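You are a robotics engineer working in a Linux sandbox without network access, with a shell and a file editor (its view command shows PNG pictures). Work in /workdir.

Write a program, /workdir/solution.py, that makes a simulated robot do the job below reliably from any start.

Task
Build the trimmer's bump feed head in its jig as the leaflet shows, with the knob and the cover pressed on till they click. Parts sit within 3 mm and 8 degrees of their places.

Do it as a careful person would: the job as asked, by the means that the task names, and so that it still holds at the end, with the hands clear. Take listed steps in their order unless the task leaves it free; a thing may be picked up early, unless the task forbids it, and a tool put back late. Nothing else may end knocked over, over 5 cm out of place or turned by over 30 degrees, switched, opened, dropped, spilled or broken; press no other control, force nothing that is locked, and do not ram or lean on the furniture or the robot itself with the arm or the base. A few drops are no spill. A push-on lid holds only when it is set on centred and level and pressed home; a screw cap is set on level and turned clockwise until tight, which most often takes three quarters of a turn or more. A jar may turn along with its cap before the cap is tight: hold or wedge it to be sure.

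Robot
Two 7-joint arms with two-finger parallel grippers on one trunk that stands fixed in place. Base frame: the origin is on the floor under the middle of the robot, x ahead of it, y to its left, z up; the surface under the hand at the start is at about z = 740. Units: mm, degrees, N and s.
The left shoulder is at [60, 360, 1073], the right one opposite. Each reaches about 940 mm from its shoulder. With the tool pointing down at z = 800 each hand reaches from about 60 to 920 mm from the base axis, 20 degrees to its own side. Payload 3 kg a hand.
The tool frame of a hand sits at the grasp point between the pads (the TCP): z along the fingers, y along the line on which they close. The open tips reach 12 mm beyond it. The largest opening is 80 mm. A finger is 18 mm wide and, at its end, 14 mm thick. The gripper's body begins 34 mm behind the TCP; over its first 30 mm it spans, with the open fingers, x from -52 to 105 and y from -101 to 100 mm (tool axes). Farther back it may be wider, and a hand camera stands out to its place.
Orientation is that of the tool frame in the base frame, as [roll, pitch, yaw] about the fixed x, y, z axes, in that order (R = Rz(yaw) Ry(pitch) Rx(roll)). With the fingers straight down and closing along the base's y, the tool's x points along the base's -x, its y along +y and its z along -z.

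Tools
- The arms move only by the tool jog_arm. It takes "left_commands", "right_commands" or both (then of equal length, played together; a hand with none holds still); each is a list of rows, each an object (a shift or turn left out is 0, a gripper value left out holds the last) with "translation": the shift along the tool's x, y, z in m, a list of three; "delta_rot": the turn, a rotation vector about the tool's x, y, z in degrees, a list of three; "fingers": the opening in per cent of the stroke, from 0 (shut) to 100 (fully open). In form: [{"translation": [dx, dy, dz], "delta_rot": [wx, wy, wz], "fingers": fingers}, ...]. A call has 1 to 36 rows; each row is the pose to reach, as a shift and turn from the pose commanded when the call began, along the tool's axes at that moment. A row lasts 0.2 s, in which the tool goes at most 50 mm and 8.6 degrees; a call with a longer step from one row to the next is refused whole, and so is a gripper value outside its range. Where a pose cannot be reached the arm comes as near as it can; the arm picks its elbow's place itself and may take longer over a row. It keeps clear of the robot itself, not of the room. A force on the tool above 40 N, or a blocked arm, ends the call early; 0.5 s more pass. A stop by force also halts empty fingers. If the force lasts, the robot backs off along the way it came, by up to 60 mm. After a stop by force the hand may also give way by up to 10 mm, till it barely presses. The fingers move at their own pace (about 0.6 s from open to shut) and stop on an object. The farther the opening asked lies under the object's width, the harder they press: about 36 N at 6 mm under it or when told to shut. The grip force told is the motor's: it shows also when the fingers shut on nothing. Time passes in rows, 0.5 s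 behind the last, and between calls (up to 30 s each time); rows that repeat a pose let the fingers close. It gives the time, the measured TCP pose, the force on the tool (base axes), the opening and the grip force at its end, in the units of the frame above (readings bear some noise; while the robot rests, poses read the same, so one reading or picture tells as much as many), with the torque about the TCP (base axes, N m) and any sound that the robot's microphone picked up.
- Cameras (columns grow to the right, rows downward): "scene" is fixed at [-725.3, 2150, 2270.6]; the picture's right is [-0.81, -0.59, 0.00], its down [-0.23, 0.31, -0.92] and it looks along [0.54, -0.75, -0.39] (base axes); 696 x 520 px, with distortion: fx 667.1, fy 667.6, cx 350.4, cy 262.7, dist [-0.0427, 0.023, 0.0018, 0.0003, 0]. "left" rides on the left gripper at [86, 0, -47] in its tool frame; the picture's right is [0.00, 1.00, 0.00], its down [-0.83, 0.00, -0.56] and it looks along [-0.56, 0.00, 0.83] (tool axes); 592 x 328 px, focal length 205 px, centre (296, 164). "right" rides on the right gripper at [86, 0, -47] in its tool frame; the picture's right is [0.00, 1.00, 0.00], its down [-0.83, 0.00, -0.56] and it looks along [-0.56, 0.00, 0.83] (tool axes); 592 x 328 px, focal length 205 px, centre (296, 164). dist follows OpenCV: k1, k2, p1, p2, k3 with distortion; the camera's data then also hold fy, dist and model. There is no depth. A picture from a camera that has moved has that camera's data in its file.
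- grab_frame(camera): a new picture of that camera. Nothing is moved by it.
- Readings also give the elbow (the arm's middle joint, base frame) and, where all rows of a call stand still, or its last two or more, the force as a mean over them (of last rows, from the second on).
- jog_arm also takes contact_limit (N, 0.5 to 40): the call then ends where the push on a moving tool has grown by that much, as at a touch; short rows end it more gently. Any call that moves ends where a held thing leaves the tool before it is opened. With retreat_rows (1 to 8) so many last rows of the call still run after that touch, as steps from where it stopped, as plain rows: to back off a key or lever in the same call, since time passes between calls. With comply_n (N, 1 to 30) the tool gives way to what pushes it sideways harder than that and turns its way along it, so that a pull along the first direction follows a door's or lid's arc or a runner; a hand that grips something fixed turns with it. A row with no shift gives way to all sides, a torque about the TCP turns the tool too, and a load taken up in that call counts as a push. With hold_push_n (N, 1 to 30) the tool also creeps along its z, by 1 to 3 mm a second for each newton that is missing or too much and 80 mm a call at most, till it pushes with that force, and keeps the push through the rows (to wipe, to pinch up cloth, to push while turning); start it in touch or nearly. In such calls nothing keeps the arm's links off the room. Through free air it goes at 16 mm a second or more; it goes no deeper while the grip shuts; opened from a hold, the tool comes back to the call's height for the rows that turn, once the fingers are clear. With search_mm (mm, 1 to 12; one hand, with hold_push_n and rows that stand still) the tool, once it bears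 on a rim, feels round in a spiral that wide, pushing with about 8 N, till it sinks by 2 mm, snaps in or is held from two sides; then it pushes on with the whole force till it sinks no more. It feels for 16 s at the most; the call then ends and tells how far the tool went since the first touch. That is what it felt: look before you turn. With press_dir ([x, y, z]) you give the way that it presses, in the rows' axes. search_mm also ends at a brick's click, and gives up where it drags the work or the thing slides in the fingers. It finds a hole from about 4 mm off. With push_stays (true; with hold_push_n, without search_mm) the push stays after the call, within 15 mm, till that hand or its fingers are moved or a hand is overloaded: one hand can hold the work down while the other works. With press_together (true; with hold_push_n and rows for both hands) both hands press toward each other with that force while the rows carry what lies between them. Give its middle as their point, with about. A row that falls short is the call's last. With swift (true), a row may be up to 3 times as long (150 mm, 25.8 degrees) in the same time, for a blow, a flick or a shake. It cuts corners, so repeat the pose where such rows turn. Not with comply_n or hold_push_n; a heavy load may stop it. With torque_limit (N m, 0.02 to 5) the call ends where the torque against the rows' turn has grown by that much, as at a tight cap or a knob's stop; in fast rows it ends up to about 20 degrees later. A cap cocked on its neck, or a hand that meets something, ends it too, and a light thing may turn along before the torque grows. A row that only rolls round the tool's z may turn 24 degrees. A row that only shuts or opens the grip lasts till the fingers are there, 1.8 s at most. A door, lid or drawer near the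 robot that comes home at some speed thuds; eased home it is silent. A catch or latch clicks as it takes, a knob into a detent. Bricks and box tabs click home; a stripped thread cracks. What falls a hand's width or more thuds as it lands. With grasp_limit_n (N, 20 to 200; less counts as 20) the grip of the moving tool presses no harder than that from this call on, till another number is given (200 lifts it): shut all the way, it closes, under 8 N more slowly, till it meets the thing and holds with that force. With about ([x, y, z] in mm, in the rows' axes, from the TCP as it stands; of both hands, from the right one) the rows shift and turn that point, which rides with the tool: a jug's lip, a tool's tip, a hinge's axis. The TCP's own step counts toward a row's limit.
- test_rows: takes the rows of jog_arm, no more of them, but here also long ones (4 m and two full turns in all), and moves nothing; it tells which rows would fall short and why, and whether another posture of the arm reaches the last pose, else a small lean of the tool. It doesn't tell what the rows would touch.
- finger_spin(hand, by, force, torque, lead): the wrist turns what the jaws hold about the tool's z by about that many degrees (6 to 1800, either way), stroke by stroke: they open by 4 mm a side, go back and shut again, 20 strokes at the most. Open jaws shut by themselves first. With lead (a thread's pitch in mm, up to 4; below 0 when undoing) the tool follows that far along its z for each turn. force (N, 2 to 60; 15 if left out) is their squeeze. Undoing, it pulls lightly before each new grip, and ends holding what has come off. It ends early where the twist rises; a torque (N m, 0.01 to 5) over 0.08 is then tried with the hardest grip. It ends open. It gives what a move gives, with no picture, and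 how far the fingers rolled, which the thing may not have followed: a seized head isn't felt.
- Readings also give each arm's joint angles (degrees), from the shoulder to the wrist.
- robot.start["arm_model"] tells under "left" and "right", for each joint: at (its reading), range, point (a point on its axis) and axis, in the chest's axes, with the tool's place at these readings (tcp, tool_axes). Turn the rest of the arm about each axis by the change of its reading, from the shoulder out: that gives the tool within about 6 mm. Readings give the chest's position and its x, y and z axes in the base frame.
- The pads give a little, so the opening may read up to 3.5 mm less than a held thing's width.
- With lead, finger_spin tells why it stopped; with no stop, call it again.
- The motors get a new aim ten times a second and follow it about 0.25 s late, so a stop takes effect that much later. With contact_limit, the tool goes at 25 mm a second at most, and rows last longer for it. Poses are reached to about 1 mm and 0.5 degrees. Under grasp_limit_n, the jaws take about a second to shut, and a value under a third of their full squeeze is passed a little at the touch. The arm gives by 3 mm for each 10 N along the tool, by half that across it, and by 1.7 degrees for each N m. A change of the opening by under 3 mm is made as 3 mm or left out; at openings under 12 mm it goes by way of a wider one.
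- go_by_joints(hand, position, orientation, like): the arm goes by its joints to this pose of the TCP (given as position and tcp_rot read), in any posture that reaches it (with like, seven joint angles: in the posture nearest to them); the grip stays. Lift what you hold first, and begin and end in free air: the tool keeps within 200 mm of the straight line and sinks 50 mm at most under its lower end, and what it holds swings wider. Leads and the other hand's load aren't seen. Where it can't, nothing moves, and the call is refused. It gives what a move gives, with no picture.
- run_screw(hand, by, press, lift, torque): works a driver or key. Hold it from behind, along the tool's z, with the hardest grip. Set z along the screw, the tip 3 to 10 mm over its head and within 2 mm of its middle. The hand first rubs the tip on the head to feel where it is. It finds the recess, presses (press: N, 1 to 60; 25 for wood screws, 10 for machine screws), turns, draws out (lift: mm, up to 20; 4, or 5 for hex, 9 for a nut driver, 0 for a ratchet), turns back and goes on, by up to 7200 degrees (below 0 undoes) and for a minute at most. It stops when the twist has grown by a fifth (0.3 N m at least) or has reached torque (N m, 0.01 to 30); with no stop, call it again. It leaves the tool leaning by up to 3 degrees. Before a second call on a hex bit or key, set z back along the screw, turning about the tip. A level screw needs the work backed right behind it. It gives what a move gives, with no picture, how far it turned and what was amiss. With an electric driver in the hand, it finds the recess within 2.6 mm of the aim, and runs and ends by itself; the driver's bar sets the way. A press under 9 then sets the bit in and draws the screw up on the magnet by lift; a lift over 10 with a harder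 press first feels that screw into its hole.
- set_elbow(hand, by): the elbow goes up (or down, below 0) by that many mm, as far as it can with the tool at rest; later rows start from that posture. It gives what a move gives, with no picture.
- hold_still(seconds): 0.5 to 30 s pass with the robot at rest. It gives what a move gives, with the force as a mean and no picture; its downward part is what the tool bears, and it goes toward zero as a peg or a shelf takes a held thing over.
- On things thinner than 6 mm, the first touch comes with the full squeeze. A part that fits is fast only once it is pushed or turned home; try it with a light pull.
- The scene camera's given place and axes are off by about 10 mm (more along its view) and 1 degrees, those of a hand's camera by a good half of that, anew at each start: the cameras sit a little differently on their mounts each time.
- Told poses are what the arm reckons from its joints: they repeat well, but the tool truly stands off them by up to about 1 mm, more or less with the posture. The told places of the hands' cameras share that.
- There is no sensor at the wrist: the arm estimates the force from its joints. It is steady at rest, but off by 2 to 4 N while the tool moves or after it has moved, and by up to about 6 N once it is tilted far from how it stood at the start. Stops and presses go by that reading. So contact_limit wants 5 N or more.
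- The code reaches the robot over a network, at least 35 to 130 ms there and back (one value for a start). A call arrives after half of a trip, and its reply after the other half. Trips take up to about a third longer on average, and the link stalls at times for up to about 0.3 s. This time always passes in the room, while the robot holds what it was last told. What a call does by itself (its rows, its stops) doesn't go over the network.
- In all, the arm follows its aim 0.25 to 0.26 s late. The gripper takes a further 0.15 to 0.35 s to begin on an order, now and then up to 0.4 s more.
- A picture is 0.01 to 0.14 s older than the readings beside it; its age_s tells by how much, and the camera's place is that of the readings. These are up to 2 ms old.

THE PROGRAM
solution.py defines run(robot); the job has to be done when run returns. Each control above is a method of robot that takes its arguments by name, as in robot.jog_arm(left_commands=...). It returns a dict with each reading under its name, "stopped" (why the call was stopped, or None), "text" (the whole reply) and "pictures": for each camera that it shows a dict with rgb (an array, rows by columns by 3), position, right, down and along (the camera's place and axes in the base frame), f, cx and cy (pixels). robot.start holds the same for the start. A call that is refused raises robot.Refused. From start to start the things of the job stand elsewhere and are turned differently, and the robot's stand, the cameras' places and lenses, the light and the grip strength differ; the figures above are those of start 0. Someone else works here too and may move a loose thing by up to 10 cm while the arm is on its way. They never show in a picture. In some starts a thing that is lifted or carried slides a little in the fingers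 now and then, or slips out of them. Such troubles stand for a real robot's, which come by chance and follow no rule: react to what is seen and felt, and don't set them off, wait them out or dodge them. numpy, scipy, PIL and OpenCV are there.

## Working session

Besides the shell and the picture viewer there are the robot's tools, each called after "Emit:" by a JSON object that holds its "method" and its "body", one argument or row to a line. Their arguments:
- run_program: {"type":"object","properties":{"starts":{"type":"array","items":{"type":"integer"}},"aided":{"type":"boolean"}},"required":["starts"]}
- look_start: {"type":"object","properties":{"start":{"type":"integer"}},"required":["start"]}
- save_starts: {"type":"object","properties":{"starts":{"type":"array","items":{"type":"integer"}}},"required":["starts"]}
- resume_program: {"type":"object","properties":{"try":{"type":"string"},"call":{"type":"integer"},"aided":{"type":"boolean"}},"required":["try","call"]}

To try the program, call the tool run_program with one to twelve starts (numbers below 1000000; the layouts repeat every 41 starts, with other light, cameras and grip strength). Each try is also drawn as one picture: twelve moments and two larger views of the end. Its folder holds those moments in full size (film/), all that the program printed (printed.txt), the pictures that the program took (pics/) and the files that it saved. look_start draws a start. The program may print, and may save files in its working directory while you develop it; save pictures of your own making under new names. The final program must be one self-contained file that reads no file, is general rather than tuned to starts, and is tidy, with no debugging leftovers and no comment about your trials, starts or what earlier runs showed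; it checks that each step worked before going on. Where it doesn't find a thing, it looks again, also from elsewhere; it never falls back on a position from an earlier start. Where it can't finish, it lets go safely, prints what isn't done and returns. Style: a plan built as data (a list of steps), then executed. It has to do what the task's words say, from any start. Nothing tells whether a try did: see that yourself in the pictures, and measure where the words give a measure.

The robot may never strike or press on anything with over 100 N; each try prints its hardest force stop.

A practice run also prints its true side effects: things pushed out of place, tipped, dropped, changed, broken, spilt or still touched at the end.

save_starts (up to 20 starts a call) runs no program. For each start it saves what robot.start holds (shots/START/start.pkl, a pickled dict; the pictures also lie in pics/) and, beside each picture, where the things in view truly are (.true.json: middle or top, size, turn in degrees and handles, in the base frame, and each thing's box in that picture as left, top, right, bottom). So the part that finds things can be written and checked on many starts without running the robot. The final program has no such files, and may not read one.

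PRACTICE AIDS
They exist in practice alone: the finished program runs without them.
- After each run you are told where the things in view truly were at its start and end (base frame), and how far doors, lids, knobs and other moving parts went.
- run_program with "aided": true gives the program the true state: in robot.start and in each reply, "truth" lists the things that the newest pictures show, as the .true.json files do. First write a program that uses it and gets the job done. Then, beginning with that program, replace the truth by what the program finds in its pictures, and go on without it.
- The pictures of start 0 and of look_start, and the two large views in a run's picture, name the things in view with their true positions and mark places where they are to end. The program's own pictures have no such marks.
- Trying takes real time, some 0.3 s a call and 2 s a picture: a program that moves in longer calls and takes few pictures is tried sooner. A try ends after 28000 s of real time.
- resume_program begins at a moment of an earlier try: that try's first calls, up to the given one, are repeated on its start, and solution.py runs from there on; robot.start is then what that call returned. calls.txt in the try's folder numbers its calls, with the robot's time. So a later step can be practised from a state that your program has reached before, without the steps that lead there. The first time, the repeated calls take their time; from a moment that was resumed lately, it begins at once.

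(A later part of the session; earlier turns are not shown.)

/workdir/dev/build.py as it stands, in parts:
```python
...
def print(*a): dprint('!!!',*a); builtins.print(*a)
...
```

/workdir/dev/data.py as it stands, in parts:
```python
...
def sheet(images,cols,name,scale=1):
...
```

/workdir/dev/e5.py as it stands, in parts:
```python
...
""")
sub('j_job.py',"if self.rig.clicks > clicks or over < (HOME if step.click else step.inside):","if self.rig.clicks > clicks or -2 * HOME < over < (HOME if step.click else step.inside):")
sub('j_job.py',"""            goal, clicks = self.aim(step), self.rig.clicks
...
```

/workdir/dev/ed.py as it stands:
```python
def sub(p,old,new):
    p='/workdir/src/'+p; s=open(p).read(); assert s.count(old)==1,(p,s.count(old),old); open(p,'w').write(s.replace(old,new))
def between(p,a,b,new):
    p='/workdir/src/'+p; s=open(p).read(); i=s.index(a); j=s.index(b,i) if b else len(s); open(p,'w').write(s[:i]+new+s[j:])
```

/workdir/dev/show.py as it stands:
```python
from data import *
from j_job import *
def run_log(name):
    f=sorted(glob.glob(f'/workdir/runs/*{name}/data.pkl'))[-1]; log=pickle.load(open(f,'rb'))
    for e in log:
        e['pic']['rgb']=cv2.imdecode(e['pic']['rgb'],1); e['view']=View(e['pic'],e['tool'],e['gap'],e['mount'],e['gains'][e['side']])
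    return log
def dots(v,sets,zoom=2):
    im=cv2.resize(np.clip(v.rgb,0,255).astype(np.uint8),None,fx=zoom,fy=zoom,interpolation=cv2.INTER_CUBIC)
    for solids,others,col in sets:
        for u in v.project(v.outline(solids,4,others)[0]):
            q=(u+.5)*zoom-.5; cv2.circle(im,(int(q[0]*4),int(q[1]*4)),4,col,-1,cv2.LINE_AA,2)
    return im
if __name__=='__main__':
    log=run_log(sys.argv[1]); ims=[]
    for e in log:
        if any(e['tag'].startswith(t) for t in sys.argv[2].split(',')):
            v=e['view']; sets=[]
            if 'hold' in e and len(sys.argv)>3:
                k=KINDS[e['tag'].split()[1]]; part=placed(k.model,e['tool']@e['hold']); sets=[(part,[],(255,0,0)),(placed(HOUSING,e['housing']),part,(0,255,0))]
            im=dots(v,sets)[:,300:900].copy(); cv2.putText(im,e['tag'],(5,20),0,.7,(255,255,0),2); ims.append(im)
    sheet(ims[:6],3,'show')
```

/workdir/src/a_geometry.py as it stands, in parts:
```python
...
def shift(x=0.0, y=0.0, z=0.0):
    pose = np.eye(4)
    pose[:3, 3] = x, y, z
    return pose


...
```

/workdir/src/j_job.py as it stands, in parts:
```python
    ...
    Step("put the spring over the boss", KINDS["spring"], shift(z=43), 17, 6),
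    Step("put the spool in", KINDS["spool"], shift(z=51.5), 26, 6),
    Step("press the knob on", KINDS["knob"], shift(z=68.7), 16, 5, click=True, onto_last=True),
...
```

Emit:
{"method": "run_program", "body": {
  "starts": [2041,2043,2022,2009,2045,2046,2047,2048,2049],
  "aided": true
}}

```text
start 2041: the program ran to its end; ended at 631 s after 358 calls; force stops 0; side effects: none; picture: runs/037_start2041/film.png
truly, at the start (base frame, mm): arbor bolt middle [616.0, 201.0, 770.0], turned -170.0 degrees; line eyelet middle [599.0, 98.0, 749.0], turned -133.0 degrees; line eyelet middle [599.0, -71.0, 744.0], turned 44.0 degrees; bump spring middle [602.0, -19.0, 753.0], turned 25.0 degrees; wound line spool middle [750.0, 160.0, 772.0], turned -90.0 degrees; bump knob middle [583.0, -128.0, 753.0], turned 22.0 degrees; trimmer head cover middle [745.0, -200.0, 769.0], turned -90.0 degrees; orange t-shirt middle [684.0, -422.0, 777.0], its own corners (two of the hem, then the upper outer ends) [[612.0, -421.0, 741.0], [683.0, -408.0, 742.0], [736.0, -511.0, 741.0], [635.0, -348.0, 742.0]], the middle of its top edge [773.0, -433.0, 745.0], 18% lying open; trimmer head housing middle [695.0, -20.0, 776.0], turned -90.0 degrees; trimmer head kit board middle [715.0, -20.0, 758.0], turned -90.0 degrees
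truly, at the end (base frame, mm): line eyelet middle [691.0, -63.0, 789.0], turned -90.0 degrees; line eyelet middle [692.0, 24.0, 789.0], turned 90.0 degrees; wound line spool middle [692.0, -19.0, 792.0], turned -14.0 degrees; bump knob middle [692.0, -19.0, 809.0], turned 42.0 degrees; trimmer head cover middle [691.0, -19.0, 799.0], turned -90.0 degrees; orange t-shirt middle [684.0, -422.0, 777.0], its own corners (two of the hem, then the upper outer ends) [[612.0, -421.0, 741.0], [683.0, -408.0, 742.0], [736.0, -511.0, 741.0], [635.0, -348.0, 742.0]], the middle of its top edge [773.0, -433.0, 745.0], 18% lying open

start 2043: the program ran to its end; ended at 1008 s after 531 calls; force stops 0; side effects: none; picture: runs/037_start2043/film.png
truly, at the start (base frame, mm): arbor bolt middle [605.0, 73.0, 770.0], turned -34.0 degrees; line eyelet middle [509.0, -259.0, 744.0], turned -92.0 degrees; line eyelet middle [511.0, -231.0, 744.0], turned -171.0 degrees; bump spring middle [653.0, 104.0, 767.0], turned 54.0 degrees; wound line spool middle [600.0, -210.0, 772.0], turned 90.0 degrees; bump knob middle [545.0, 45.0, 767.0], turned -33.0 degrees; trimmer head cover middle [679.0, 195.0, 760.0], turned -159.0 degrees; bump feed head leaflet middle [400.0, -45.0, 873.0], turned 90.0 degrees; trimmer head housing middle [655.0, -30.0, 776.0], turned 90.0 degrees; orange t-shirt middle [665.0, 372.0, 777.0], its own corners (two of the hem, then the upper outer ends) [[737.0, 371.0, 741.0], [667.0, 358.0, 742.0], [614.0, 461.0, 741.0], [715.0, 298.0, 742.0]], the middle of its top edge [577.0, 383.0, 745.0], 18% lying open; trimmer head kit board middle [635.0, -30.0, 758.0], turned 90.0 degrees
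truly, at the end (base frame, mm): line eyelet middle [655.0, -74.0, 789.0], turned -90.0 degrees; wound line spool middle [656.0, -31.0, 792.0], turned -173.0 degrees; bump knob middle [656.0, -31.0, 809.0], turned -73.0 degrees; trimmer head cover middle [655.0, -30.0, 799.0], turned -90.0 degrees; orange t-shirt middle [665.0, 372.0, 777.0], its own corners (two of the hem, then the upper outer ends) [[737.0, 371.0, 741.0], [667.0, 358.0, 742.0], [614.0, 461.0, 741.0], [715.0, 298.0, 742.0]], the middle of its top edge [577.0, 383.0, 745.0], 18% lying open
To put an eyelet into the left slot, it tries again: no grip is found for the eyelet.
To put an eyelet into the right slot, it tries again: stopped in row 2 (right hand): the held thing left the tool; the commanded pose is now the measured one.

start 2022: the program ran to its end; ended at 766 s after 424 calls; force stops 0; side effects: none; picture: runs/037_start2022/film.png
truly, at the start (base frame, mm): arbor bolt middle [750.0, 119.0, 770.0], turned 130.0 degrees; line eyelet middle [652.0, 95.0, 744.0], turned -174.0 degrees; line eyelet middle [666.0, 141.0, 744.0], turned 72.0 degrees; bump spring middle [830.0, -185.0, 767.0], turned 117.0 degrees; wound line spool middle [771.0, 7.0, 772.0], turned 82.0 degrees; bump knob middle [672.0, -274.0, 767.0], turned -169.0 degrees; trimmer head cover middle [795.0, -300.0, 769.0], turned -90.0 degrees; trimmer head housing middle [745.0, -120.0, 776.0], turned -90.0 degrees; trimmer head kit board middle [765.0, -120.0, 758.0], turned -90.0 degrees; orange t-shirt middle [734.0, -522.0, 777.0], its own corners (two of the hem, then the upper outer ends) [[662.0, -521.0, 741.0], [733.0, -508.0, 742.0], [786.0, -611.0, 741.0], [685.0, -448.0, 742.0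]], the middle of its top edge [823.0, -533.0, 745.0], 18% lying open
truly, at the end (base frame, mm): arbor bolt middle [745.0, -120.0, 771.0], turned 90.0 degrees; line eyelet middle [745.0, -164.0, 789.0], turned 89.0 degrees; line eyelet middle [746.0, -76.0, 789.0], turned 90.0 degrees; bump spring middle [745.0, -120.0, 783.0], turned 97.0 degrees; wound line spool middle [746.0, -119.0, 792.0], turned 81.0 degrees; bump knob middle [746.0, -119.0, 809.0], turned -150.0 degrees; trimmer head cover middle [745.0, -120.0, 799.0], turned -90.0 degrees; orange t-shirt middle [734.0, -522.0, 777.0], its own corners (two of the hem, then the upper outer ends) [[662.0, -521.0, 741.0], [733.0, -508.0, 742.0], [786.0, -611.0, 741.0], [685.0, -448.0, 742.0]], the middle of its top edge [823.0, -533.0, 745.0], 18% lying open; trimmer head housing middle [745.0, -120.0, 776.0], turned -90.0 degrees; trimmer head kit board middle [765.0, -120.0, 758.0], turned -90.0 degrees
To put an eyelet into the right slot, it tries again: the eyelet is no longer where it was.

start 2009: the program ran to its end; ended at 595 s after 341 calls; force stops 0; side effects: none; picture: runs/037_start2009/film.png
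truly, at the start (base frame, mm): arbor bolt middle [630.0, -133.0, 770.0], turned -96.0 degrees; line eyelet middle [747.0, -113.0, 763.0], turned 8.0 degrees; line eyelet middle [583.0, 160.0, 749.0], turned -136.0 degrees; bump spring middle [606.0, 242.0, 752.0], turned -147.0 degrees; wound line spool middle [576.0, 13.0, 758.0], turned 118.0 degrees; bump knob middle [632.0, -232.0, 767.0], turned -151.0 degrees; trimmer head cover middle [745.0, -200.0, 769.0], turned -90.0 degrees; trimmer head housing middle [695.0, -20.0, 776.0], turned -90.0 degrees; trimmer head kit board middle [715.0, -20.0, 758.0], turned -90.0 degrees; orange t-shirt middle [684.0, -422.0, 777.0], its own corners (two of the hem, then the upper outer ends) [[612.0, -421.0, 741.0], [683.0, -408.0, 742.0], [736.0, -511.0, 741.0], [635.0, -348.0, 742.0]], the middle of its top edge [773.0, -433.0, 745.0], 18% lying open; bump feed head leaflet middle [980.0, -12.0, 873.0], turned -83.0 degrees
truly, at the end (base frame, mm): line eyelet middle [695.0, 23.0, 789.0], turned 90.0 degrees; line eyelet middle [694.0, -65.0, 789.0], turned -90.0 degrees; wound line spool middle [695.0, -22.0, 792.0], turned 117.0 degrees; bump knob middle [695.0, -22.0, 809.0], turned 142.0 degrees; trimmer head cover middle [695.0, -21.0, 799.0], turned -91.0 degrees; orange t-shirt middle [684.0, -422.0, 777.0], its own corners (two of the hem, then the upper outer ends) [[612.0, -421.0, 741.0], [683.0, -408.0, 742.0], [736.0, -511.0, 741.0], [635.0, -348.0, 742.0]], the middle of its top edge [773.0, -433.0, 745.0], 18% lying open
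To put the spring over the boss, it tries again: the left arm did not get where it was sent: stopped (left hand): the held thing left the tool; the commanded pose is now the measured one.

start 2045: the program ran to its end; ended at 539 s after 309 calls; force stops 0; side effects: none; picture: runs/037_start2045/film.png
truly, at the start (base frame, mm): arbor bolt middle [601.0, 222.0, 756.0], turned -149.0 degrees; line eyelet middle [693.0, 99.0, 763.0], turned -172.0 degrees; line eyelet middle [608.0, 127.0, 749.0], turned -165.0 degrees; bump spring middle [585.0, -111.0, 752.0], turned 88.0 degrees; wound line spool middle [732.0, 206.0, 772.0], turned -79.0 degrees; bump knob middle [796.0, -96.0, 767.0], turned -156.0 degrees; trimmer head cover middle [652.0, -207.0, 761.0], turned 108.0 degrees; orange t-shirt middle [684.0, -422.0, 777.0], its own corners (two of the hem, then the upper outer ends) [[612.0, -421.0, 741.0], [683.0, -408.0, 742.0], [736.0, -511.0, 741.0], [635.0, -348.0, 742.0]], the middle of its top edge [773.0, -433.0, 745.0], 18% lying open; trimmer head housing middle [695.0, -20.0, 776.0], turned -90.0 degrees; trimmer head kit board middle [715.0, -20.0, 758.0], turned -90.0 degrees
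truly, at the end (base frame, mm): line eyelet middle [695.0, 24.0, 789.0], turned 91.0 degrees; line eyelet middle [696.0, -64.0, 789.0], turned 91.0 degrees; bump spring middle [696.0, -20.0, 783.0], turned 113.0 degrees; wound line spool middle [696.0, -20.0, 792.0], turned -139.0 degrees; bump knob middle [696.0, -20.0, 809.0], turned -176.0 degrees; trimmer head cover middle [695.0, -20.0, 799.0], turned 91.0 degrees; orange t-shirt middle [684.0, -422.0, 777.0], its own corners (two of the hem, then the upper outer ends) [[612.0, -421.0, 741.0], [683.0, -408.0, 742.0], [736.0, -511.0, 741.0], [635.0, -348.0, 742.0]], the middle of its top edge [773.0, -433.0, 745.0], 18% lying open

start 2046: the program ran to its end; ended at 548 s after 310 calls; force stops 0; side effects: none; picture: runs/037_start2046/film.png
truly, at the start (base frame, mm): arbor bolt middle [683.0, 179.0, 770.0], turned -76.0 degrees; line eyelet middle [828.0, 254.0, 749.0], turned -159.0 degrees; line eyelet middle [780.0, 185.0, 763.0], turned -75.0 degrees; bump spring middle [568.0, 148.0, 753.0], turned -107.0 degrees; wound line spool middle [582.0, 258.0, 766.0], turned 73.0 degrees; bump knob middle [582.0, -36.0, 753.0], turned -117.0 degrees; trimmer head cover middle [745.0, -150.0, 769.0], turned -90.0 degrees; trimmer head housing middle [695.0, 30.0, 776.0], turned -90.0 degrees; trimmer head kit board middle [715.0, 30.0, 758.0], turned -90.0 degrees; orange t-shirt middle [684.0, -372.0, 777.0], its own corners (two of the hem, then the upper outer ends) [[613.0, -371.0, 741.0], [683.0, -358.0, 742.0], [736.0, -461.0, 741.0], [635.0, -297.0, 742.0]], the middle of its top edge [773.0, -383.0, 745.0], 18% lying open
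truly, at the end (base frame, mm): line eyelet middle [695.0, -14.0, 789.0], turned -90.0 degrees; line eyelet middle [695.0, 74.0, 789.0], turned -90.0 degrees; bump spring middle [695.0, 30.0, 783.0], turned -66.0 degrees; wound line spool middle [696.0, 31.0, 792.0], turned 51.0 degrees; bump knob middle [696.0, 31.0, 809.0], turned 84.0 degrees; trimmer head cover middle [695.0, 30.0, 799.0], turned 91.0 degrees; orange t-shirt middle [684.0, -372.0, 777.0], its own corners (two of the hem, then the upper outer ends) [[613.0, -371.0, 741.0], [683.0, -358.0, 742.0], [736.0, -461.0, 741.0], [635.0, -297.0, 742.0]], the middle of its top edge [773.0, -383.0, 745.0], 18% lying open
To put an eyelet into the left slot, it tries again: the fingers met something on their way to the eyelet.
To put an eyelet into the right slot, it tries again: the fingers met something on their way to the eyelet.

start 2047: the program ran to its end; ended at 657 s after 380 calls; force stops 0; side effects: none; picture: runs/037_start2047/film.png
truly, at the start (base frame, mm): arbor bolt middle [527.0, 21.0, 756.0], turned 118.0 degrees; line eyelet middle [570.0, -133.0, 763.0], turned -9.0 degrees; line eyelet middle [777.0, 136.0, 749.0], turned 150.0 degrees; bump spring middle [666.0, -168.0, 767.0], turned 91.0 degrees; wound line spool middle [575.0, 179.0, 769.0], turned 67.0 degrees; bump knob middle [604.0, -297.0, 767.0], turned 174.0 degrees; trimmer head cover middle [695.0, -250.0, 769.0], turned -90.0 degrees; trimmer head housing middle [645.0, -70.0, 776.0], turned -90.0 degrees; trimmer head kit board middle [665.0, -70.0, 758.0], turned -90.0 degrees; orange t-shirt middle [634.0, -472.0, 777.0], its own corners (two of the hem, then the upper outer ends)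 [[562.0, -471.0, 741.0], [633.0, -458.0, 742.0], [686.0, -561.0, 741.0], [585.0, -398.0, 742.0]], the middle of its top edge [723.0, -483.0, 745.0], 18% lying open
truly, at the end (base frame, mm): line eyelet middle [644.0, -114.0, 789.0], turned -91.0 degrees; bump spring middle [646.0, -70.0, 783.0], turned 43.0 degrees; wound line spool middle [646.0, -69.0, 792.0], turned -119.0 degrees; bump knob middle [646.0, -69.0, 809.0], turned -147.0 degrees; trimmer head cover middle [645.0, -70.0, 799.0], turned 88.0 degrees; orange t-shirt middle [634.0, -472.0, 777.0], its own corners (two of the hem, then the upper outer ends) [[562.0, -471.0, 741.0], [633.0, -458.0, 742.0], [686.0, -561.0, 741.0], [585.0, -398.0, 742.0]], the middle of its top edge [723.0, -483.0, 745.0], 18% lying open; trimmer head housing middle [645.0, -70.0, 776.0], turned -91.0 degrees; trimmer head kit board middle [665.0, -70.0, 758.0], turned -90.0 degrees
To put an eyelet into the right slot, it tries again: the left arm did not get where it was sent: stopped (left hand): the held thing left the tool; the commanded pose is now the measured one.
To put the spool in, it tries again: the left arm did not get where it was sent: stopped (left hand): the held thing left the tool; the commanded pose is now the measured one.

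start 2048: the program ran to its end; ended at 518 s after 288 calls; force stops 0; side effects: none; picture: runs/037_start2048/film.png
truly, at the start (base frame, mm): arbor bolt middle [770.0, 131.0, 770.0], turned 86.0 degrees; line eyelet middle [592.0, 72.0, 749.0], turned -89.0 degrees; line eyelet middle [581.0, -64.0, 749.0], turned -106.0 degrees; bump spring middle [634.0, -144.0, 767.0], turned 141.0 degrees; wound line spool middle [565.0, 152.0, 758.0], turned -90.0 degrees; bump knob middle [593.0, -7.0, 761.0], turned 26.0 degrees; trimmer head cover middle [745.0, -200.0, 769.0], turned -90.0 degrees; orange t-shirt middle [684.0, -422.0, 777.0], its own corners (two of the hem, then the upper outer ends) [[613.0, -421.0, 741.0], [683.0, -408.0, 742.0], [736.0, -511.0, 741.0], [635.0, -347.0, 742.0]], the middle of its top edge [773.0, -433.0, 745.0], 18% lying open; trimmer head housing middle [695.0, -20.0, 776.0], turned -90.0 degrees; trimmer head kit board middle [715.0, -20.0, 758.0], turned -90.0 degrees
truly, at the end (base frame, mm): line eyelet middle [695.0, -64.0, 789.0], turned 90.0 degrees; line eyelet middle [696.0, 24.0, 789.0], turned 90.0 degrees; wound line spool middle [696.0, -20.0, 792.0], turned 68.0 degrees; bump knob middle [696.0, -20.0, 809.0], turned -18.0 degrees; trimmer head cover middle [695.0, -20.0, 799.0], turned -90.0 degrees; orange t-shirt middle [684.0, -422.0, 777.0], its own corners (two of the hem, then the upper outer ends) [[613.0, -421.0, 741.0], [683.0, -408.0, 742.0], [736.0, -511.0, 741.0], [635.0, -347.0, 742.0]], the middle of its top edge [773.0, -433.0, 745.0], 18% lying open

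start 2049: the program ran to its end; ended at 651 s after 363 calls; force stops 0; side effects: none; picture: runs/037_start2049/film.png
truly, at the start (base frame, mm): arbor bolt middle [618.0, -50.0, 770.0], turned -29.0 degrees; line eyelet middle [599.0, 201.0, 744.0], turned -179.0 degrees; line eyelet middle [587.0, 103.0, 749.0], turned -42.0 degrees; bump spring middle [646.0, 90.0, 767.0], turned 55.0 degrees; wound line spool middle [715.0, 197.0, 772.0], turned -134.0 degrees; bump knob middle [782.0, -259.0, 767.0], turned -13.0 degrees; trimmer head cover middle [647.0, -236.0, 760.0], turned -77.0 degrees; orange t-shirt middle [684.0, -422.0, 777.0], its own corners (two of the hem, then the upper outer ends) [[612.0, -421.0, 741.0], [683.0, -408.0, 742.0], [736.0, -511.0, 741.0], [635.0, -348.0, 742.0]], the middle of its top edge [773.0, -433.0, 745.0], 18% lying open; trimmer head housing middle [695.0, -20.0, 776.0], turned -90.0 degrees; trimmer head kit board middle [715.0, -20.0, 758.0], turned -90.0 degrees
truly, at the end (base frame, mm): line eyelet middle [695.0, 24.0, 789.0], turned 90.0 degrees; line eyelet middle [695.0, -64.0, 789.0], turned -90.0 degrees; bump spring middle [696.0, -20.0, 783.0], turned 59.0 degrees; wound line spool middle [696.0, -20.0, 792.0], turned -67.0 degrees; bump knob middle [696.0, -20.0, 809.0], turned 147.0 degrees; trimmer head cover middle [695.0, -20.0, 799.0], turned -90.0 degrees; orange t-shirt middle [684.0, -422.0, 777.0], its own corners (two of the hem, then the upper outer ends) [[612.0, -421.0, 741.0], [683.0, -408.0, 742.0], [736.0, -511.0, 741.0], [635.0, -348.0, 742.0]], the middle of its top edge [773.0, -433.0, 745.0], 18% lying open
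To put the spool in, it tries again: the left arm did not get where it was sent: stopped (left hand): the held thing left the tool; the commanded pose is now the measured one.
```

```bash
cd /workdir; python3 dev/rep.py 037; sed -n '/===== put the spool/,/===== press the cover/p' runs/037_start2041/log.txt | cut -c1-170 | grep -v "peak\|made out\|move " | tail -22; grep -B3 -A1 "short" runs/037_start2046/log.txt | cut -c1-200
```

```text
2009 (0) | bol:r 3 F . | eye:r . | eye:l . | spr:lS(9.7) STOP:held thing lef <the left arm did not get where it was sent: > spr:lS(8.8) spr:l . | spo:l 4 F . | kno:r . c | cov:r 3 c [341 t595] end
2022 (13) | bol:l . | eye:lS(13.9) eye:lS(11.5) eye:lS(9.9) eye:l 18 18 . | eye:lS(15.7) <the eyelet is no longer where it was.> eye:lS(11.4) eye:lS(9.0) eye:r . | spr:r . | spo:l 18 22 . | kno:r . c | cov:r 2 c [424 t766] end
2041 (32) | bol:l . | eye:rS(16.4) eye:rS(11.5) eye:rS(9.3) eye:r . | eye:l(9.0) . | spr:r 9 8 . | spo:l 6 9 7 6 6 8 11 F 10 AGAIN 15 5 F . | kno:r . c | cov:r 2 c [358 t631] end
2043 (34) | bol:l 20 19 . | <no grip is found for the eyelet.> eye:rD(25.7) SURVEYF eye:rS(17.8) eye:rS(35.8) eye:rS(35.8) eye:rS(15.8) eye:rS(14.9) eye:r . | eye:rS(24.8) eye:rS(15.5) eye:rS(14.9) STOP:held thing lef <stopped in row 2 (right hand): the held thin> eye:r . | spr:l 9 9 . | spo:r . | kno:l . c | cov:l 2 c [531 t1008] end
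2045 (36) | bol:l . | eye:l . | eye:lS(16.2) eye:l . | spr:rS(10.2) spr:r . | spo:l . | kno:r . c | cov:r 2 c [309 t539] end
2046 (37) | bol:l 20 20 . P2.0 | eye:lS(8.2) <the fingers met something on their way to th> eye:l . P1.7 | eye:lS(15.9) <the fingers met something on their way to th> eye:lS(18.0) eye:l . P1.7 | spr:l . P1.9 | spo:l . P1.7 | kno:r 3 c | cov:r 3 c [310 t548] end
2047 (38) | bol:l . | eye:r 17 18 . | eye:lS(17.9) STOP:held thing lef <the left arm did not get where it was sent: > eye:l . | spr:r . | spo:l STOP:held thing lef <the left arm did not get where it was sent: > spo:l . | kno:r . c | cov:r 7 c [380 t657] end
2048 (39) | bol:l . | eye:r . | eye:lS(11.5) eye:l . | spr:r . | spo:l . | kno:l . c P1.6 | cov:r 2 c [288 t518] end
2049 (40) | bol:r 3 F 2 | eye:lS(13.2) eye:lS(11.4) eye:l . | eye:l . | spr:l . | spo:l STOP:held thing lef <the left arm did not get where it was sent: > spo:l . | kno:r . c | cov:r 2 c [363 t651] end
[285 t498]    sunk 10.2 off [-0.  -0.1] TRUE-est [ 1.5 -1.3 -5.6] yaw -14.0 tilt 1 (est yaw 79.7 tilt 0.9)
[285 t498] again 10.2
[288 t500] in hand [-0.1  0.   5.4] [0. 0. 0.] 0.44 TRUE-est [ 0.2 -1.4 -0.3] yaw -14.0 tilt 0 (est yaw 79.7 tilt 0.2)
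housing [-1.1 -0.1  0. ] 0.4 0.46
[288 t500]     TRUE-est [ 1.5 -0.4  0.1] yaw -90.0 tilt 0 (est yaw 0.1 tilt 0.0)
[290 t505]    sunk 15.1 off [-0.5 -0.9] TRUE-est [ 0.7 -0.7 -0.6] yaw -13.0 tilt 1 (est yaw 80.1 tilt 0.3)
[293 t509]    sunk 5.0 off [-0.2 -0.3] TRUE-est [ 0.6 -0.6 -0.5] yaw -13.0 tilt 1 (est yaw 80.2 tilt 0.3)
[294 t526]    felt stopped in row 3 (left hand): it sank and bears again, or is held from two sides; the commanded pose
[295 t527]    sunk 1.3 off [-0.2  0.1] TRUE-est [ 0.  -1.7  0.2] yaw -14.0 tilt 6 (est yaw 79.7 tilt 0.4)
[300 t534] pressed 0.4 TRUE-est [-0.5  0.6  0.5] yaw -14.0 tilt 0 (est yaw 80.1 tilt 0.0)
[301 t536] ===== press the knob on
[311 t550] prepared knob right fit 1.1 tool [ 180.    0. -180.] TRUE-est [-0.6  0.5  0. ] yaw 22.0 tilt 0 (est yaw 0.0 tilt 0.3)
   confirm 0.46
[318 t563] gripped 42.9 off [0.5 0.4 0.4] TRUE-est [-0.6  0.6  1. ] yaw 22.0 tilt 0 (est yaw 0.0 tilt 0.3)
[322 t568] in hand [-1.1 -0.7  1.2] [0. 0. 0.] 0.39 TRUE-est [-1.6 -0.2  1.3] yaw 41.0 tilt 1 (est yaw 19.7 tilt 0.2)
housing [-3.4  1.2  0. ] 0.3 0.44
[322 t568]     TRUE-est [-1.  1. -0.] yaw -90.0 tilt 0 (est yaw 0.1 tilt 0.0)
[324 t572]    sunk -0.5 off [1.5 0.6] TRUE-est [-1.5 -0.3  1.6] yaw 42.0 tilt 1 (est yaw 20.3 tilt 0.2)
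      HEARD jog_arm ['heard: snap']
[325 t575] pushed -2.0 1 TRUE-est [-0.3  0.8  0.2] yaw 42.0 tilt 1 (est yaw 20.1 tilt 0.0)
[330 t583] pressed 1.1 TRUE-est [-0.3  0.8  0.2] yaw 42.0 tilt 0 (est yaw 20.1 tilt 0.0)
[331 t584] ===== press the cover on
   move left 4 8.2
[104 t184] prepared eyelet left stage 8.2 tool [180. -20.  22.] TRUE-est [1.1 1.  0. ] yaw -159.0 tilt 0 (est yaw 111.8 tilt 0.0)
   confirm 1.0 0.78
[111 t201] short [  0.4   0.7 -12.6] [-1.8, 0.3, -1.0]
!!! To put an eyelet into the left slot, it tries again: the fingers met something on their way to the eyelet.
--
   move right 4 inf
[146 t259] prepared eyelet left stage 15.9 tool [ 180.   20. -158.] TRUE-est [1.7 1.  0. ] yaw -159.0 tilt 0 (est yaw 111.8 tilt 0.0)
   confirm 0.76 0.62
[154 t278] short [ -0.2  -0.7 -12.5] [-0.3, -1.3, 1.5]
!!! To put an eyelet into the right slot, it tries again: the fingers met something on their way to the eyelet.
```

```bash
cd /workdir/dev; sed -n '/===== put an eyelet into the left/,/===== put the spring/p' ../runs/037_start2046/log.txt | cut -c1-170 | grep -v "peak\|move .*inf"; python3 - <<'E'
from show import *
log=run_log('037_start2046')
ims=[]
for e in log:
    if e['tag']=='confirm eyelet':
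        print(e['t'],e['tool'].round(2)[:3].tolist(),e['gap']); ims.append(dots(e['view'],[]))
sheet([ims[0],ims[2],ims[3]],2,'show')
E
```

```text
[97 t176] ===== put an eyelet into the left slot
   made out eyelet 0.84 [826.9 253.  749.4] 0 112 [0.84 0.8  0.64 0.21 0.52] 3
   move left 4 8.2
[104 t184] prepared eyelet left stage 8.2 tool [180. -20.  22.] TRUE-est [1.1 1.  0. ] yaw -159.0 tilt 0 (est yaw 111.8 tilt 0.0)
   confirm 1.0 0.78
[111 t201] short [  0.4   0.7 -12.6] [-1.8, 0.3, -1.0]
!!! To put an eyelet into the left slot, it tries again: the fingers met something on their way to the eyelet.
   made out eyelet 0.84 [778.7 184.6 762.2] 0 16 [0.84 0.8  0.63 0.36 0.51] 3
   move left 0 1.6
[120 t214] prepared eyelet left fit 1.6 tool [ 180.    0. -164.] TRUE-est [1.3 0.4 1.2] yaw -75.0 tilt 0 (est yaw 16.0 tilt 0.0)
   confirm 1.0 0.8
[126 t227] gripped 7.7 off [-0.3 -0.1  0.5] TRUE-est [1.3 0.6 1.2] yaw -74.0 tilt 0 (est yaw 16.0 tilt 0.0)
[129 t230] in hand -0.9 TRUE-est [1.5 0.3 1.2] yaw -90.0 tilt 0 (est yaw -0.1 tilt 0.1)
housing [ 0.3 -0.5  0. ] -0.1 0.54
[129 t230]     TRUE-est [0.9 1.1 1.3] yaw -90.0 tilt 0 (est yaw -0.0 tilt 0.0)
[131 t235]    sunk 0.0 off [ 0.4 -0.1] TRUE-est [1.5 1.  1.3] yaw -90.0 tilt 0 (est yaw -0.1 tilt 0.1)
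[136 t243] pressed 1.7 TRUE-est [1.9 0.9 1.2] yaw -90.0 tilt 0 (est yaw -0.0 tilt 0.0)
[137 t244] ===== put an eyelet into the right slot
   made out eyelet 0.84 [826.3 253.  748.1] 0 112 [0.84 0.79 0.62 0.36 0.49] 3
   move left 4 15.9
[146 t259] prepared eyelet left stage 15.9 tool [ 180.   20. -158.] TRUE-est [1.7 1.  0. ] yaw -159.0 tilt 0 (est yaw 111.8 tilt 0.0)
   confirm 0.76 0.62
[154 t278] short [ -0.2  -0.7 -12.5] [-0.3, -1.3, 1.5]
!!! To put an eyelet into the right slot, it tries again: the fingers met something on their way to the eyelet.
   made out eyelet 0.86 [826.9 253.  748.8] 0 112 [0.86 0.8  0.62 0.37 0.51] 3
   move left 4 25.5
   move left 10 18.0
[162 t286] prepared eyelet left stage 18.0 tool [ 180.   10. -173.] TRUE-est [1.1 1.  0. ] yaw -159.0 tilt 0 (est yaw 111.8 tilt 0.0)
   confirm 1.0 0.72
[168 t308] gripped 18.5 off [ 0.6  0.3 -0.3] TRUE-est [ 1.3 -0.2  0. ] yaw -159.0 tilt 0 (est yaw 111.8 tilt 0.0)
[174 t318] put down -0.2 TRUE-est [ 2.  -0.6  0. ] yaw -159.0 tilt 0 (est yaw 111.8 tilt 0.0)
[176 t322] let go TRUE-est [2.  0.4 0. ] yaw -159.0 tilt 0 (est yaw 111.8 tilt 0.0)
   made out eyelet 0.87 [475.1  48.  747.6] 0 111 [0.87 0.82 0.62 0.37 0.49] 3
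   move left 0 1.6
[182 t328] prepared eyelet left fit 1.6 tool [180.   0. 111.] TRUE-est [0.9 1.  0. ] yaw -159.0 tilt 0 (est yaw 110.8 tilt 0.0)
   confirm 1.0 0.83
[188 t343] gripped 7.7 off [-0.1  0.3 -0.2] TRUE-est [-0.1  0.   0. ] yaw -159.0 tilt 1 (est yaw 110.8 tilt 0.0)
[192 t348] in hand -1.6 TRUE-est [-1.2  0.2  1.2] yaw -90.0 tilt 1 (est yaw 179.9 tilt 0.1)
housing [ 0.  -0.4  0. ] -0.5 0.51
[192 t348]     TRUE-est [0.9 1.5 1.3] yaw -91.0 tilt 0 (est yaw -0.5 tilt 0.0)
[194 t352]    sunk 1.2 off [-0.8 -0.1] TRUE-est [-0.5  1.6 -0. ] yaw -91.0 tilt 1 (est yaw 179.5 tilt 0.1)
[199 t360] pressed 1.7 TRUE-est [0.3 1.7 1.2] yaw -91.0 tilt 0 (est yaw 179.5 tilt 0.0)
[200 t361] ===== put the spring over the boss
196.2 [[0.87, 0.37, 0.32, 813.2], [0.35, -0.93, 0.12, 247.9], [0.34, 0.0, -0.94, 799.2]] 28.1
221.3 [[-0.96, -0.28, -0.0, 780.5], [-0.28, 0.96, -0.0, 185.2], [0.0, -0.0, -1.0, 819.2]] 18.4
273.0 [[-0.87, -0.37, 0.31, 812.1], [-0.35, 0.93, 0.13, 247.2], [-0.34, 0.0, -0.94, 799.1]] 28.1
302.4 [[-0.98, -0.12, 0.17, 822.8], [-0.11, 0.99, 0.02, 251.9], [-0.17, 0.0, -0.99, 803.8]] 25.0
337.5 [[-0.35, 0.94, 0.0, 476.1], [0.94, 0.35, -0.0, 46.4], [-0.0, 0.0, -1.0, 805.9]] 18.5
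```

View /workdir/pics/show.png

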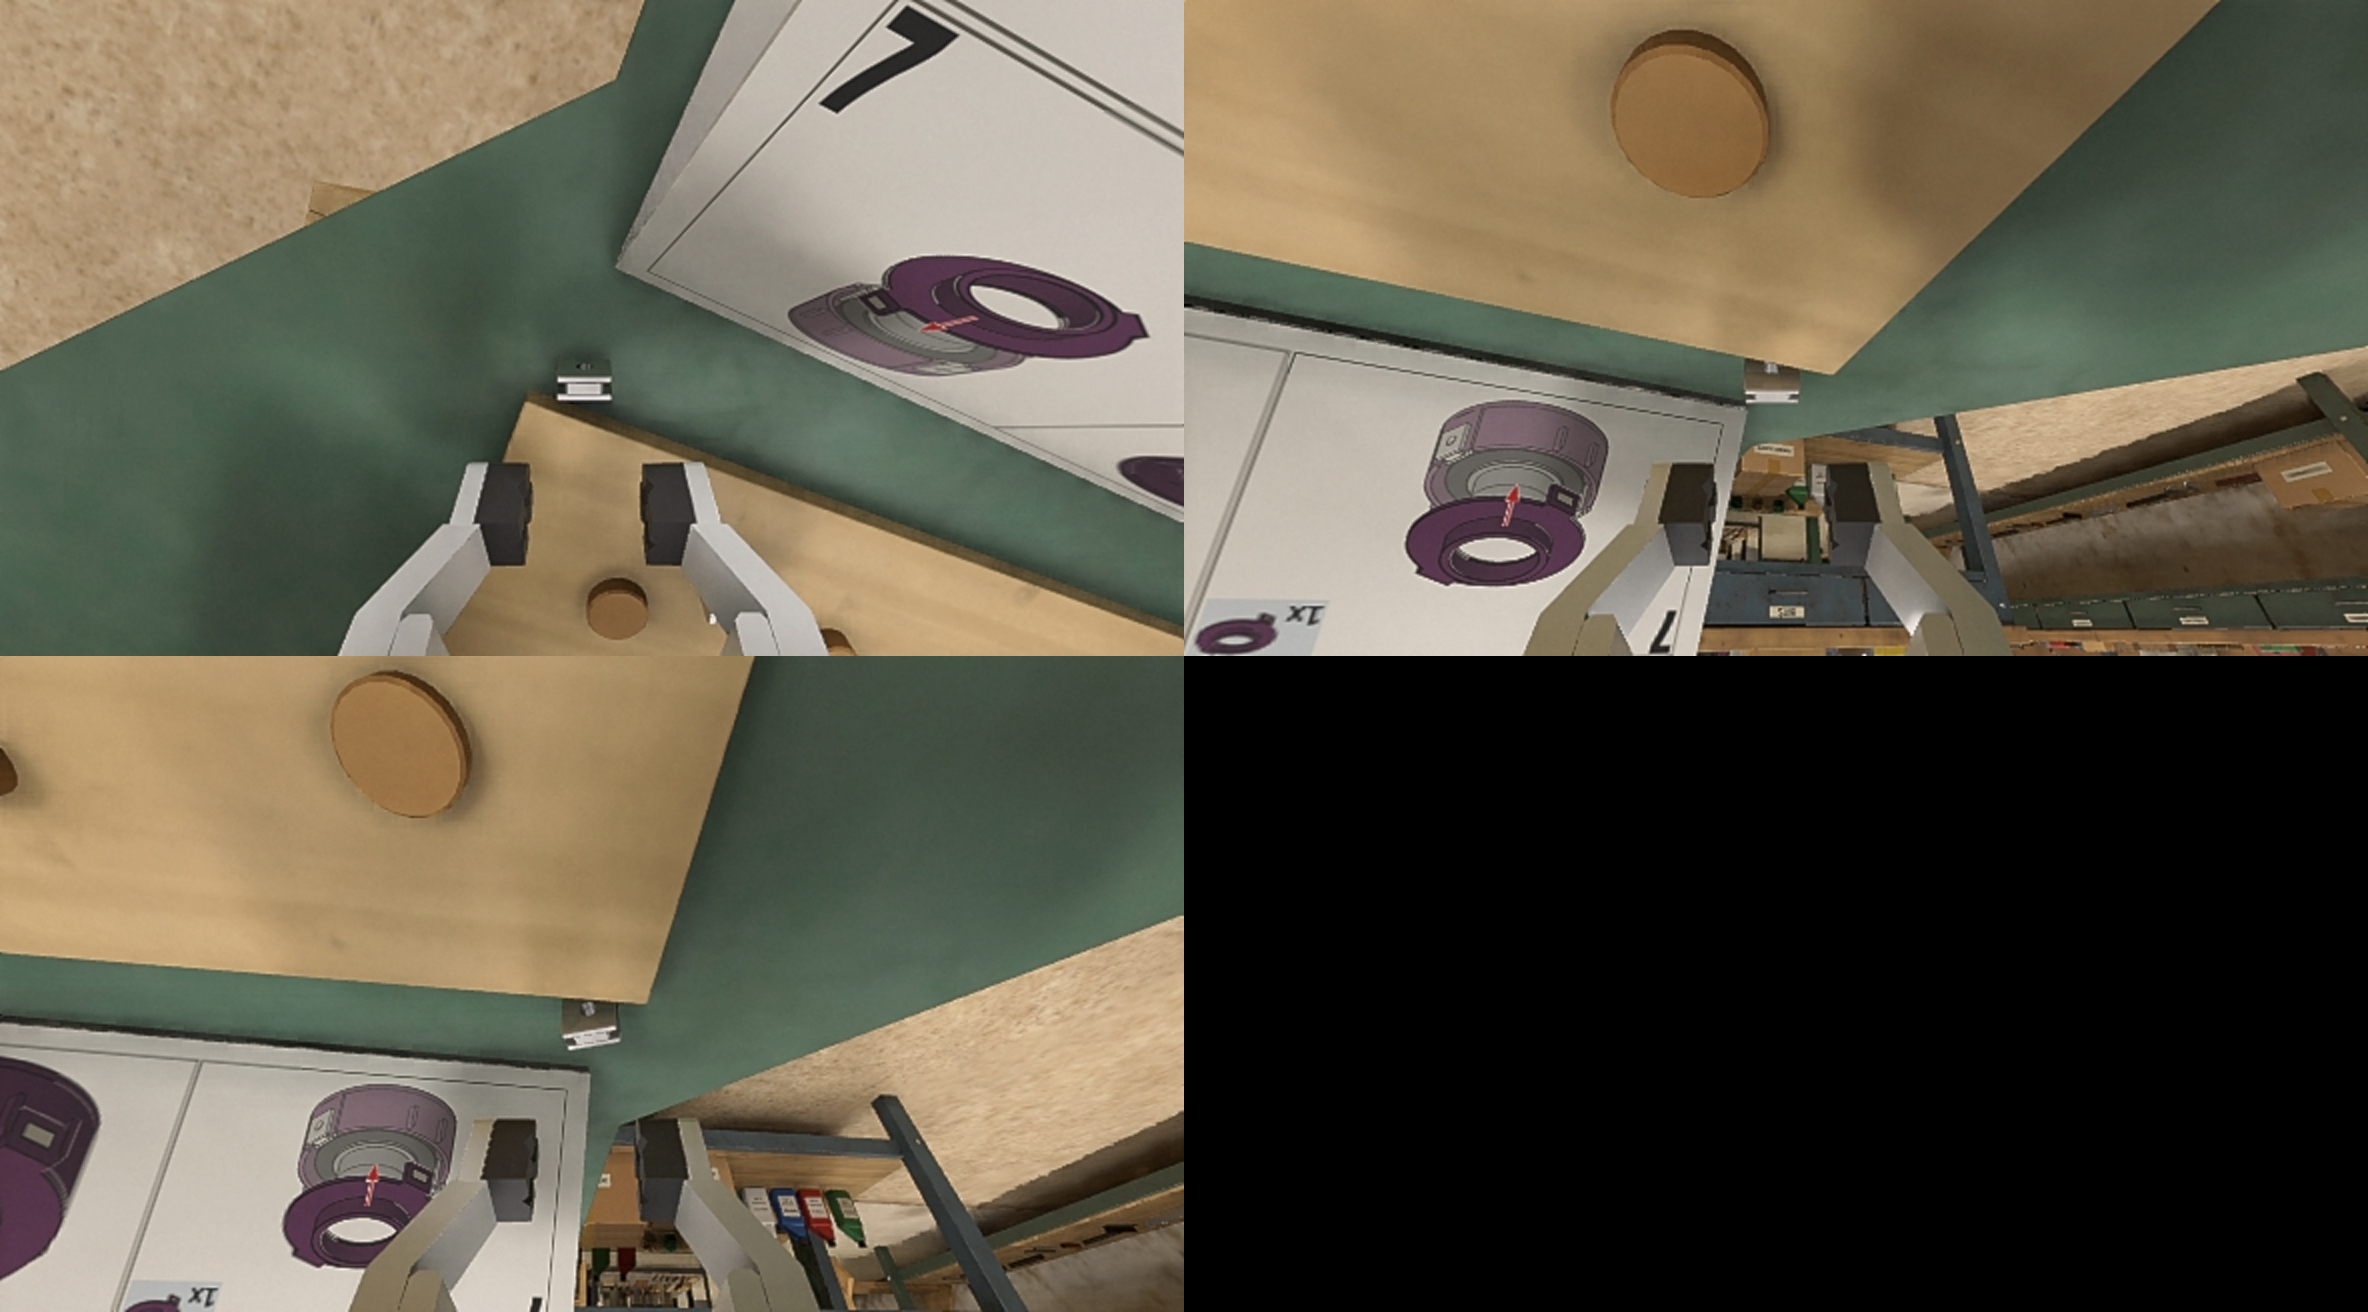

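```bash
cd /workdir/dev && python3 - <<'E'
from ed import *
sub('j_job.py','KINDS["spool"], shift(z=51.5), 26, 6)','KINDS["spool"], shift(z=51.5), 26, 12)')
E
cat ../src/e_metal.py; sed -n '120,206p' ../src/g_parts.py
```

```text
from d_models import *  # DEV


# ---------------------------------------------------------------- bright metal

# Neither the green top nor wood, in light or shade, has any of this mix of red, green and blue; grey has.
FOREIGN = np.float32([0.18, -0.71, 0.67])


def skin(solids, step):
    """Points all over the surface, and the normal at each, as long as the area that it stands for."""
    reach = np.max([np.abs(solid.pose[:3, :3]) @ solid.extent + np.abs(solid.pose[:3, 3]) for solid in solids], 0)
    points = grid(*(span(size + step, step) for size in reach))
    depth = distance(solids, points)
    points, depth = points[(depth <= 0) & (depth > -step)], depth[(depth <= 0) & (depth > -step)]
    normals = unit(np.stack([distance(solids, points + axis) - depth for axis in 1e-3 * np.eye(3)], 1)
                   - np.stack([distance(solids, points - axis) - depth for axis in 1e-3 * np.eye(3)], 1))
    return points - depth[:, None] * normals, normals * step ** 2


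class Gleam:
    """The shine round one spot of a view. Bright metal shows where it mirrors the room, not the table."""

    def __init__(self, view, spot, others):
        self.view, self.others, self.scale = view, others, view.pixel(spot)
        window = np.zeros(view.rgb.shape[:2], np.uint8)
        ball = view.project(spot + 28 * unit(grid(*[(-1, -0.4, 0.4, 1)] * 3)))
        cv2.fillConvexPoly(window, cv2.convexHull(np.clip(ball, -4000, 4000).astype(np.int32)), 1)
        self.window = (window * ~view.covered(others, 2)).astype(np.float32)
        shine = view.rgb @ FOREIGN
        known = cv2.GaussianBlur(shine, (0, 0), 1.0)[self.window > 0]
        self.shine = (shine - (np.percentile(known, 35) if len(known) else 0)) * self.window
        self.images = {}

    def image(self, blur):
        if blur not in self.images:
            pixels = max(blur / self.scale, 0.6)
            smooth = cv2.GaussianBlur(self.shine, (0, 0), pixels)
            self.images[blur] = cv2.GaussianBlur(smooth, (0, 0), pixels) / (np.linalg.norm(smooth) + 20)
        return self.images[blur]

    def template(self, part, pose, hiding):
        """The part's points that shine in this view, a weight for each, and the share that the window shows."""
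        points, normals = apply(pose, part.skin[0]), part.skin[1] @ pose[:3, :3].T
        to_eye, sizes = unit(self.view.eye() - points), np.linalg.norm(normals, axis=1)
        areas = (to_eye * normals).sum(1)
        weights = areas * np.clip(3 * (2 * areas * normals[:, 2] / (sizes ** 2 + 1e-9) - to_eye[:, 2]) + 0.5, 0, 1)
        if part.wire:
            weights = 0.3 * sizes
        lit = np.flatnonzero(weights > 0)
        lit = lit[self.view.shows(points[lit], [] if part.wire else placed(part.model, pose))]
        whole = weights[lit].sum() + 1e-6
        lit = lit[self.view.shows(points[lit], hiding)]
        pixels = self.view.project(points[lit])
        weights = weights[lit] * lookup(self.window, pixels) / self.scale ** 2
        if weights.sum() < 3:
            return part.skin[0][:1], np.zeros(1), 0.0
        pixels = np.round(pixels - pixels.min(0) + 10).astype(int)
        canvas = np.zeros(pixels.max(0) + 10, np.float32)
        np.add.at(canvas, tuple(pixels.T), weights)
        share = weights.sum() * self.scale ** 2 / whole
        weights = weights / np.maximum(cv2.GaussianBlur(canvas, (0, 0), 1.0)[tuple(pixels.T)], 1)
        canvas[:] = 0
        np.add.at(canvas, tuple(pixels.T), weights)
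        norm = np.linalg.norm(cv2.GaussianBlur(canvas, (0, 0), max(part.blur / self.scale, 0.6)))
        return part.skin[0][lit], weights / norm, share


def likeness(gleams, part, pose, hiding):
    """A function that tells from 0 to 1 how well the shine, and a wire's edges, fit the part at poses near this one."""
    templates = [gleam.template(part, pose, hiding) for gleam in gleams]
    shares = sum(share for _, _, share in templates) + 0.1
    coils = [gleam.view.traced(apply(pose, part.wire[0]), part.wire[1] @ pose[:3, :3].T, hiding)
             for gleam in gleams if part.wire]

    def like(poses):
        shine = sum(share / shares * lookup(gleam.image(part.blur), gleam.view.project(apply(poses, points))) @ weights
                    for gleam, (points, weights, share) in zip(gleams, templates))
        edges = sum(gleam.view.agreement(apply(poses @ inv(pose), points), normals, 0.6).sum(-1)
                    for gleam, (points, normals) in zip(gleams, coils))
        return 0.7 * shine + 1.2 * edges / (sum(len(points) for points, _ in coils) + 20) if part.wire else shine

    return like


def polish(gleams, part, pose, hiding):
    """The best pose near this one, and how well it fits."""
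    for step in (0.9, 0.45, 0.2):
        shifts = grid(span(2 * step, step), span(2 * step, step), span(step, step))
        poses = np.repeat([nudge(pose, [0, 0, 0, 0, 0, yaw]) for yaw in span(10 * step, 5 * step)], len(shifts), 0)
        poses[:, :3, 3] += np.tile(shifts, (5, 1))
        pose = poses[likeness(gleams, part, pose, hiding)(poses).argmax()]
    return float(likeness(gleams, part, pose, hiding)(pose)), pose
    return peaks(cells, match, 0.2, 50, 3)


def spot_small(views, known, ground, table, count):
    """Places where something small shines, the clearest first."""
    cells, maps = layers(views, foreignness, known, table, range(6, 54, 4), 2)
    match = ndimage.gaussian_filter(maps, (0, 1.5, 1.5)) - 0.8 * ndimage.uniform_filter(maps, (0, 25, 25))
    likely = match > 0.15
    over = cells[likely][:, 2] - floor_height(ground, cells[likely])
    match[likely] *= (over > 3) & (over < 37) & (distance(known, cells[likely] - [0, 0, 0.5] * over[:, None]) > 2)
    return peaks(cells, match, 0.15, 24, count)


def find_lugs(views, pose):
    """The cover's pose turned about its axis, so that its lugs are where something sticks out past its rim."""
    angles = np.radians(np.r_[span(9, 3), span(3, 3) + 18, span(3, 3) - 18])
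    ring = np.c_[48 * np.cos(angles), 48 * np.sin(angles), np.full(13, 2.8)]
    poses = np.array([pose @ turn("z", yaw) for yaw in range(0, 360, 2)])
    painted, _ = top_map(views, [foreignness(view) for view in views], [1 - view.blocked for view in views],
                         apply(poses, ring))
    match = painted[:, :7].mean(1) - painted[:, 7:].mean(1)
    return poses[match.reshape(2, -1).sum(0).argmax()]


def turn_by_lugs(views, kind, pose, others):
    """The pose turned a little about its axis, so that the edges of the part's lugs fit best."""
    lugs, body = ([solid for solid in kind.model if (solid.kind == "box") == box] for box in (True, False))
    poses = [pose @ turn("z", yaw) for yaw in span(7, 0.5)]
    return max(poses, key=lambda pose: score(views, lugs, pose, [*others, *placed(body, pose)]))


def measure_large(views, kind, spot, others, reach=9):
    """How well the part fits within reach of the spot, and its pose; it may lean on something."""
    body = [solid for solid in kind.model if solid.kind == "round"]
    leans = [np.zeros(3)] + [size * turn("z", way)[:3, 0] for size in (10, 20) for way in range(0, 360, 600 // size)]
    poses = [nudge(shift(*spot), np.r_[0, 0, 0, lean]) for lean in leans]
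    offsets = grid(span(reach, 3), span(reach, 3), span(reach / 3 + 9, 3) - 4)
    tries = scan(views, body, poses, offsets, others, 2.0)[:3]
    tries = [fit(views, body, pose, TILTING, (4, 3, 2), others) for _, pose in tries]
    pose = max(tries, key=lambda pose: score(views, body, pose, others))
    if kind.period:
        pose = turn_by_lugs(views, kind, find_lugs(views, pose), others)
    pose = fit(views, kind.model, pose, ANY_WAY if kind.period else TILTING, (2.5, 1.5), others)
    return score(views, kind.model, pose, others), pose


def measure_small(views, kinds, spot, ground, others):
    """For each way that a part of these kinds may rest near the spot: how well it fits, the kind and the pose."""
    places = grid(spot[0] + span(10.5, 1.5), spot[1] + span(10.5, 1.5), [0])
    places[:, 2] = floor_height(ground, places)
    middle = np.r_[spot[:2], np.median(places[:, 2])]
    gleams = [Gleam(view, middle + [0, 0, 14], others) for view in views]
    offsets, results = np.array([shift(*place) for place in places - middle]), []
    for kind in kinds:
        for rest, yaws in kind.rests:
            tries = []
            for yaw in yaws:
                pose = shift(*middle) @ turn("z", yaw) @ rest
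                match = likeness(gleams, kind, pose, ground)(offsets @ pose)
                tries.append((match.max(), offsets[match.argmax()] @ pose))
            quality, pose = polish(gleams, kind, max(tries, key=lambda entry: entry[0])[1], ground)
            sunk = distance(ground, apply(pose, kind.skin[0])).min() < -3
            results.append((quality - 0.2 * sunk, kind, pose))
    return results


def measure_held(view, kind, hold, gap):
    """A large part's pose in the tool frame, and how well it fits; it may have slid or tipped in the fingers."""
    views = [view.from_hand(min((gap + 1.2) / kind.faces[0].width, 1))]
    body = [solid for solid in kind.model if solid.kind == "round"]
    poses = [nudge(hold, [0, 0, 0, 0, tip, 0]) for tip in span(12, 6)]
    tries = scan(views, body, poses, grid(span(4, 2), [0], np.arange(-2, 9, 2)), blur=2.0)
    holds = [fit(views, body, pose, TILTING, (5, 3, 2)) for _, pose in tries[:2]]
    holds.append(fit(views, body, shift(*(tries[0][1] - hold)[:3, 3]) @ hold, (0, 1, 2), (6, 4, 3, 2)))
    hold = holds[np.argmax([score(views, body, pose) * bias for pose, bias in zip(holds, (1, 1, 1.15))])]
    if kind.period:
        hold = fit(views, kind.model, turn_by_lugs(views, kind, hold, []), RAISED, (2, 1.5))
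    return score(views, kind.model, hold), hold


def middle_of_fingers(view, gap):
    """How far along the tool's y the fingers stand off their middle, by the mirror likeness of their edges."""
    points = grid([9], np.arange(max(gap / 2 - 6, 1), gap / 2 + 18, 0.4), np.arange(-14, 15, 0.5))
    offsets, edges = span(3.5, 0.1), view.edge_field(0.8)
    one, other = (lookup(edges, view.project(apply(view.tool, side + offsets[:, None, None] * [0, 1, 0])))
                  for side in (points, points * [1, -1, 1]))
    return offsets[(one * other * [1, -1]).sum((1, 2)).argmax()]
```

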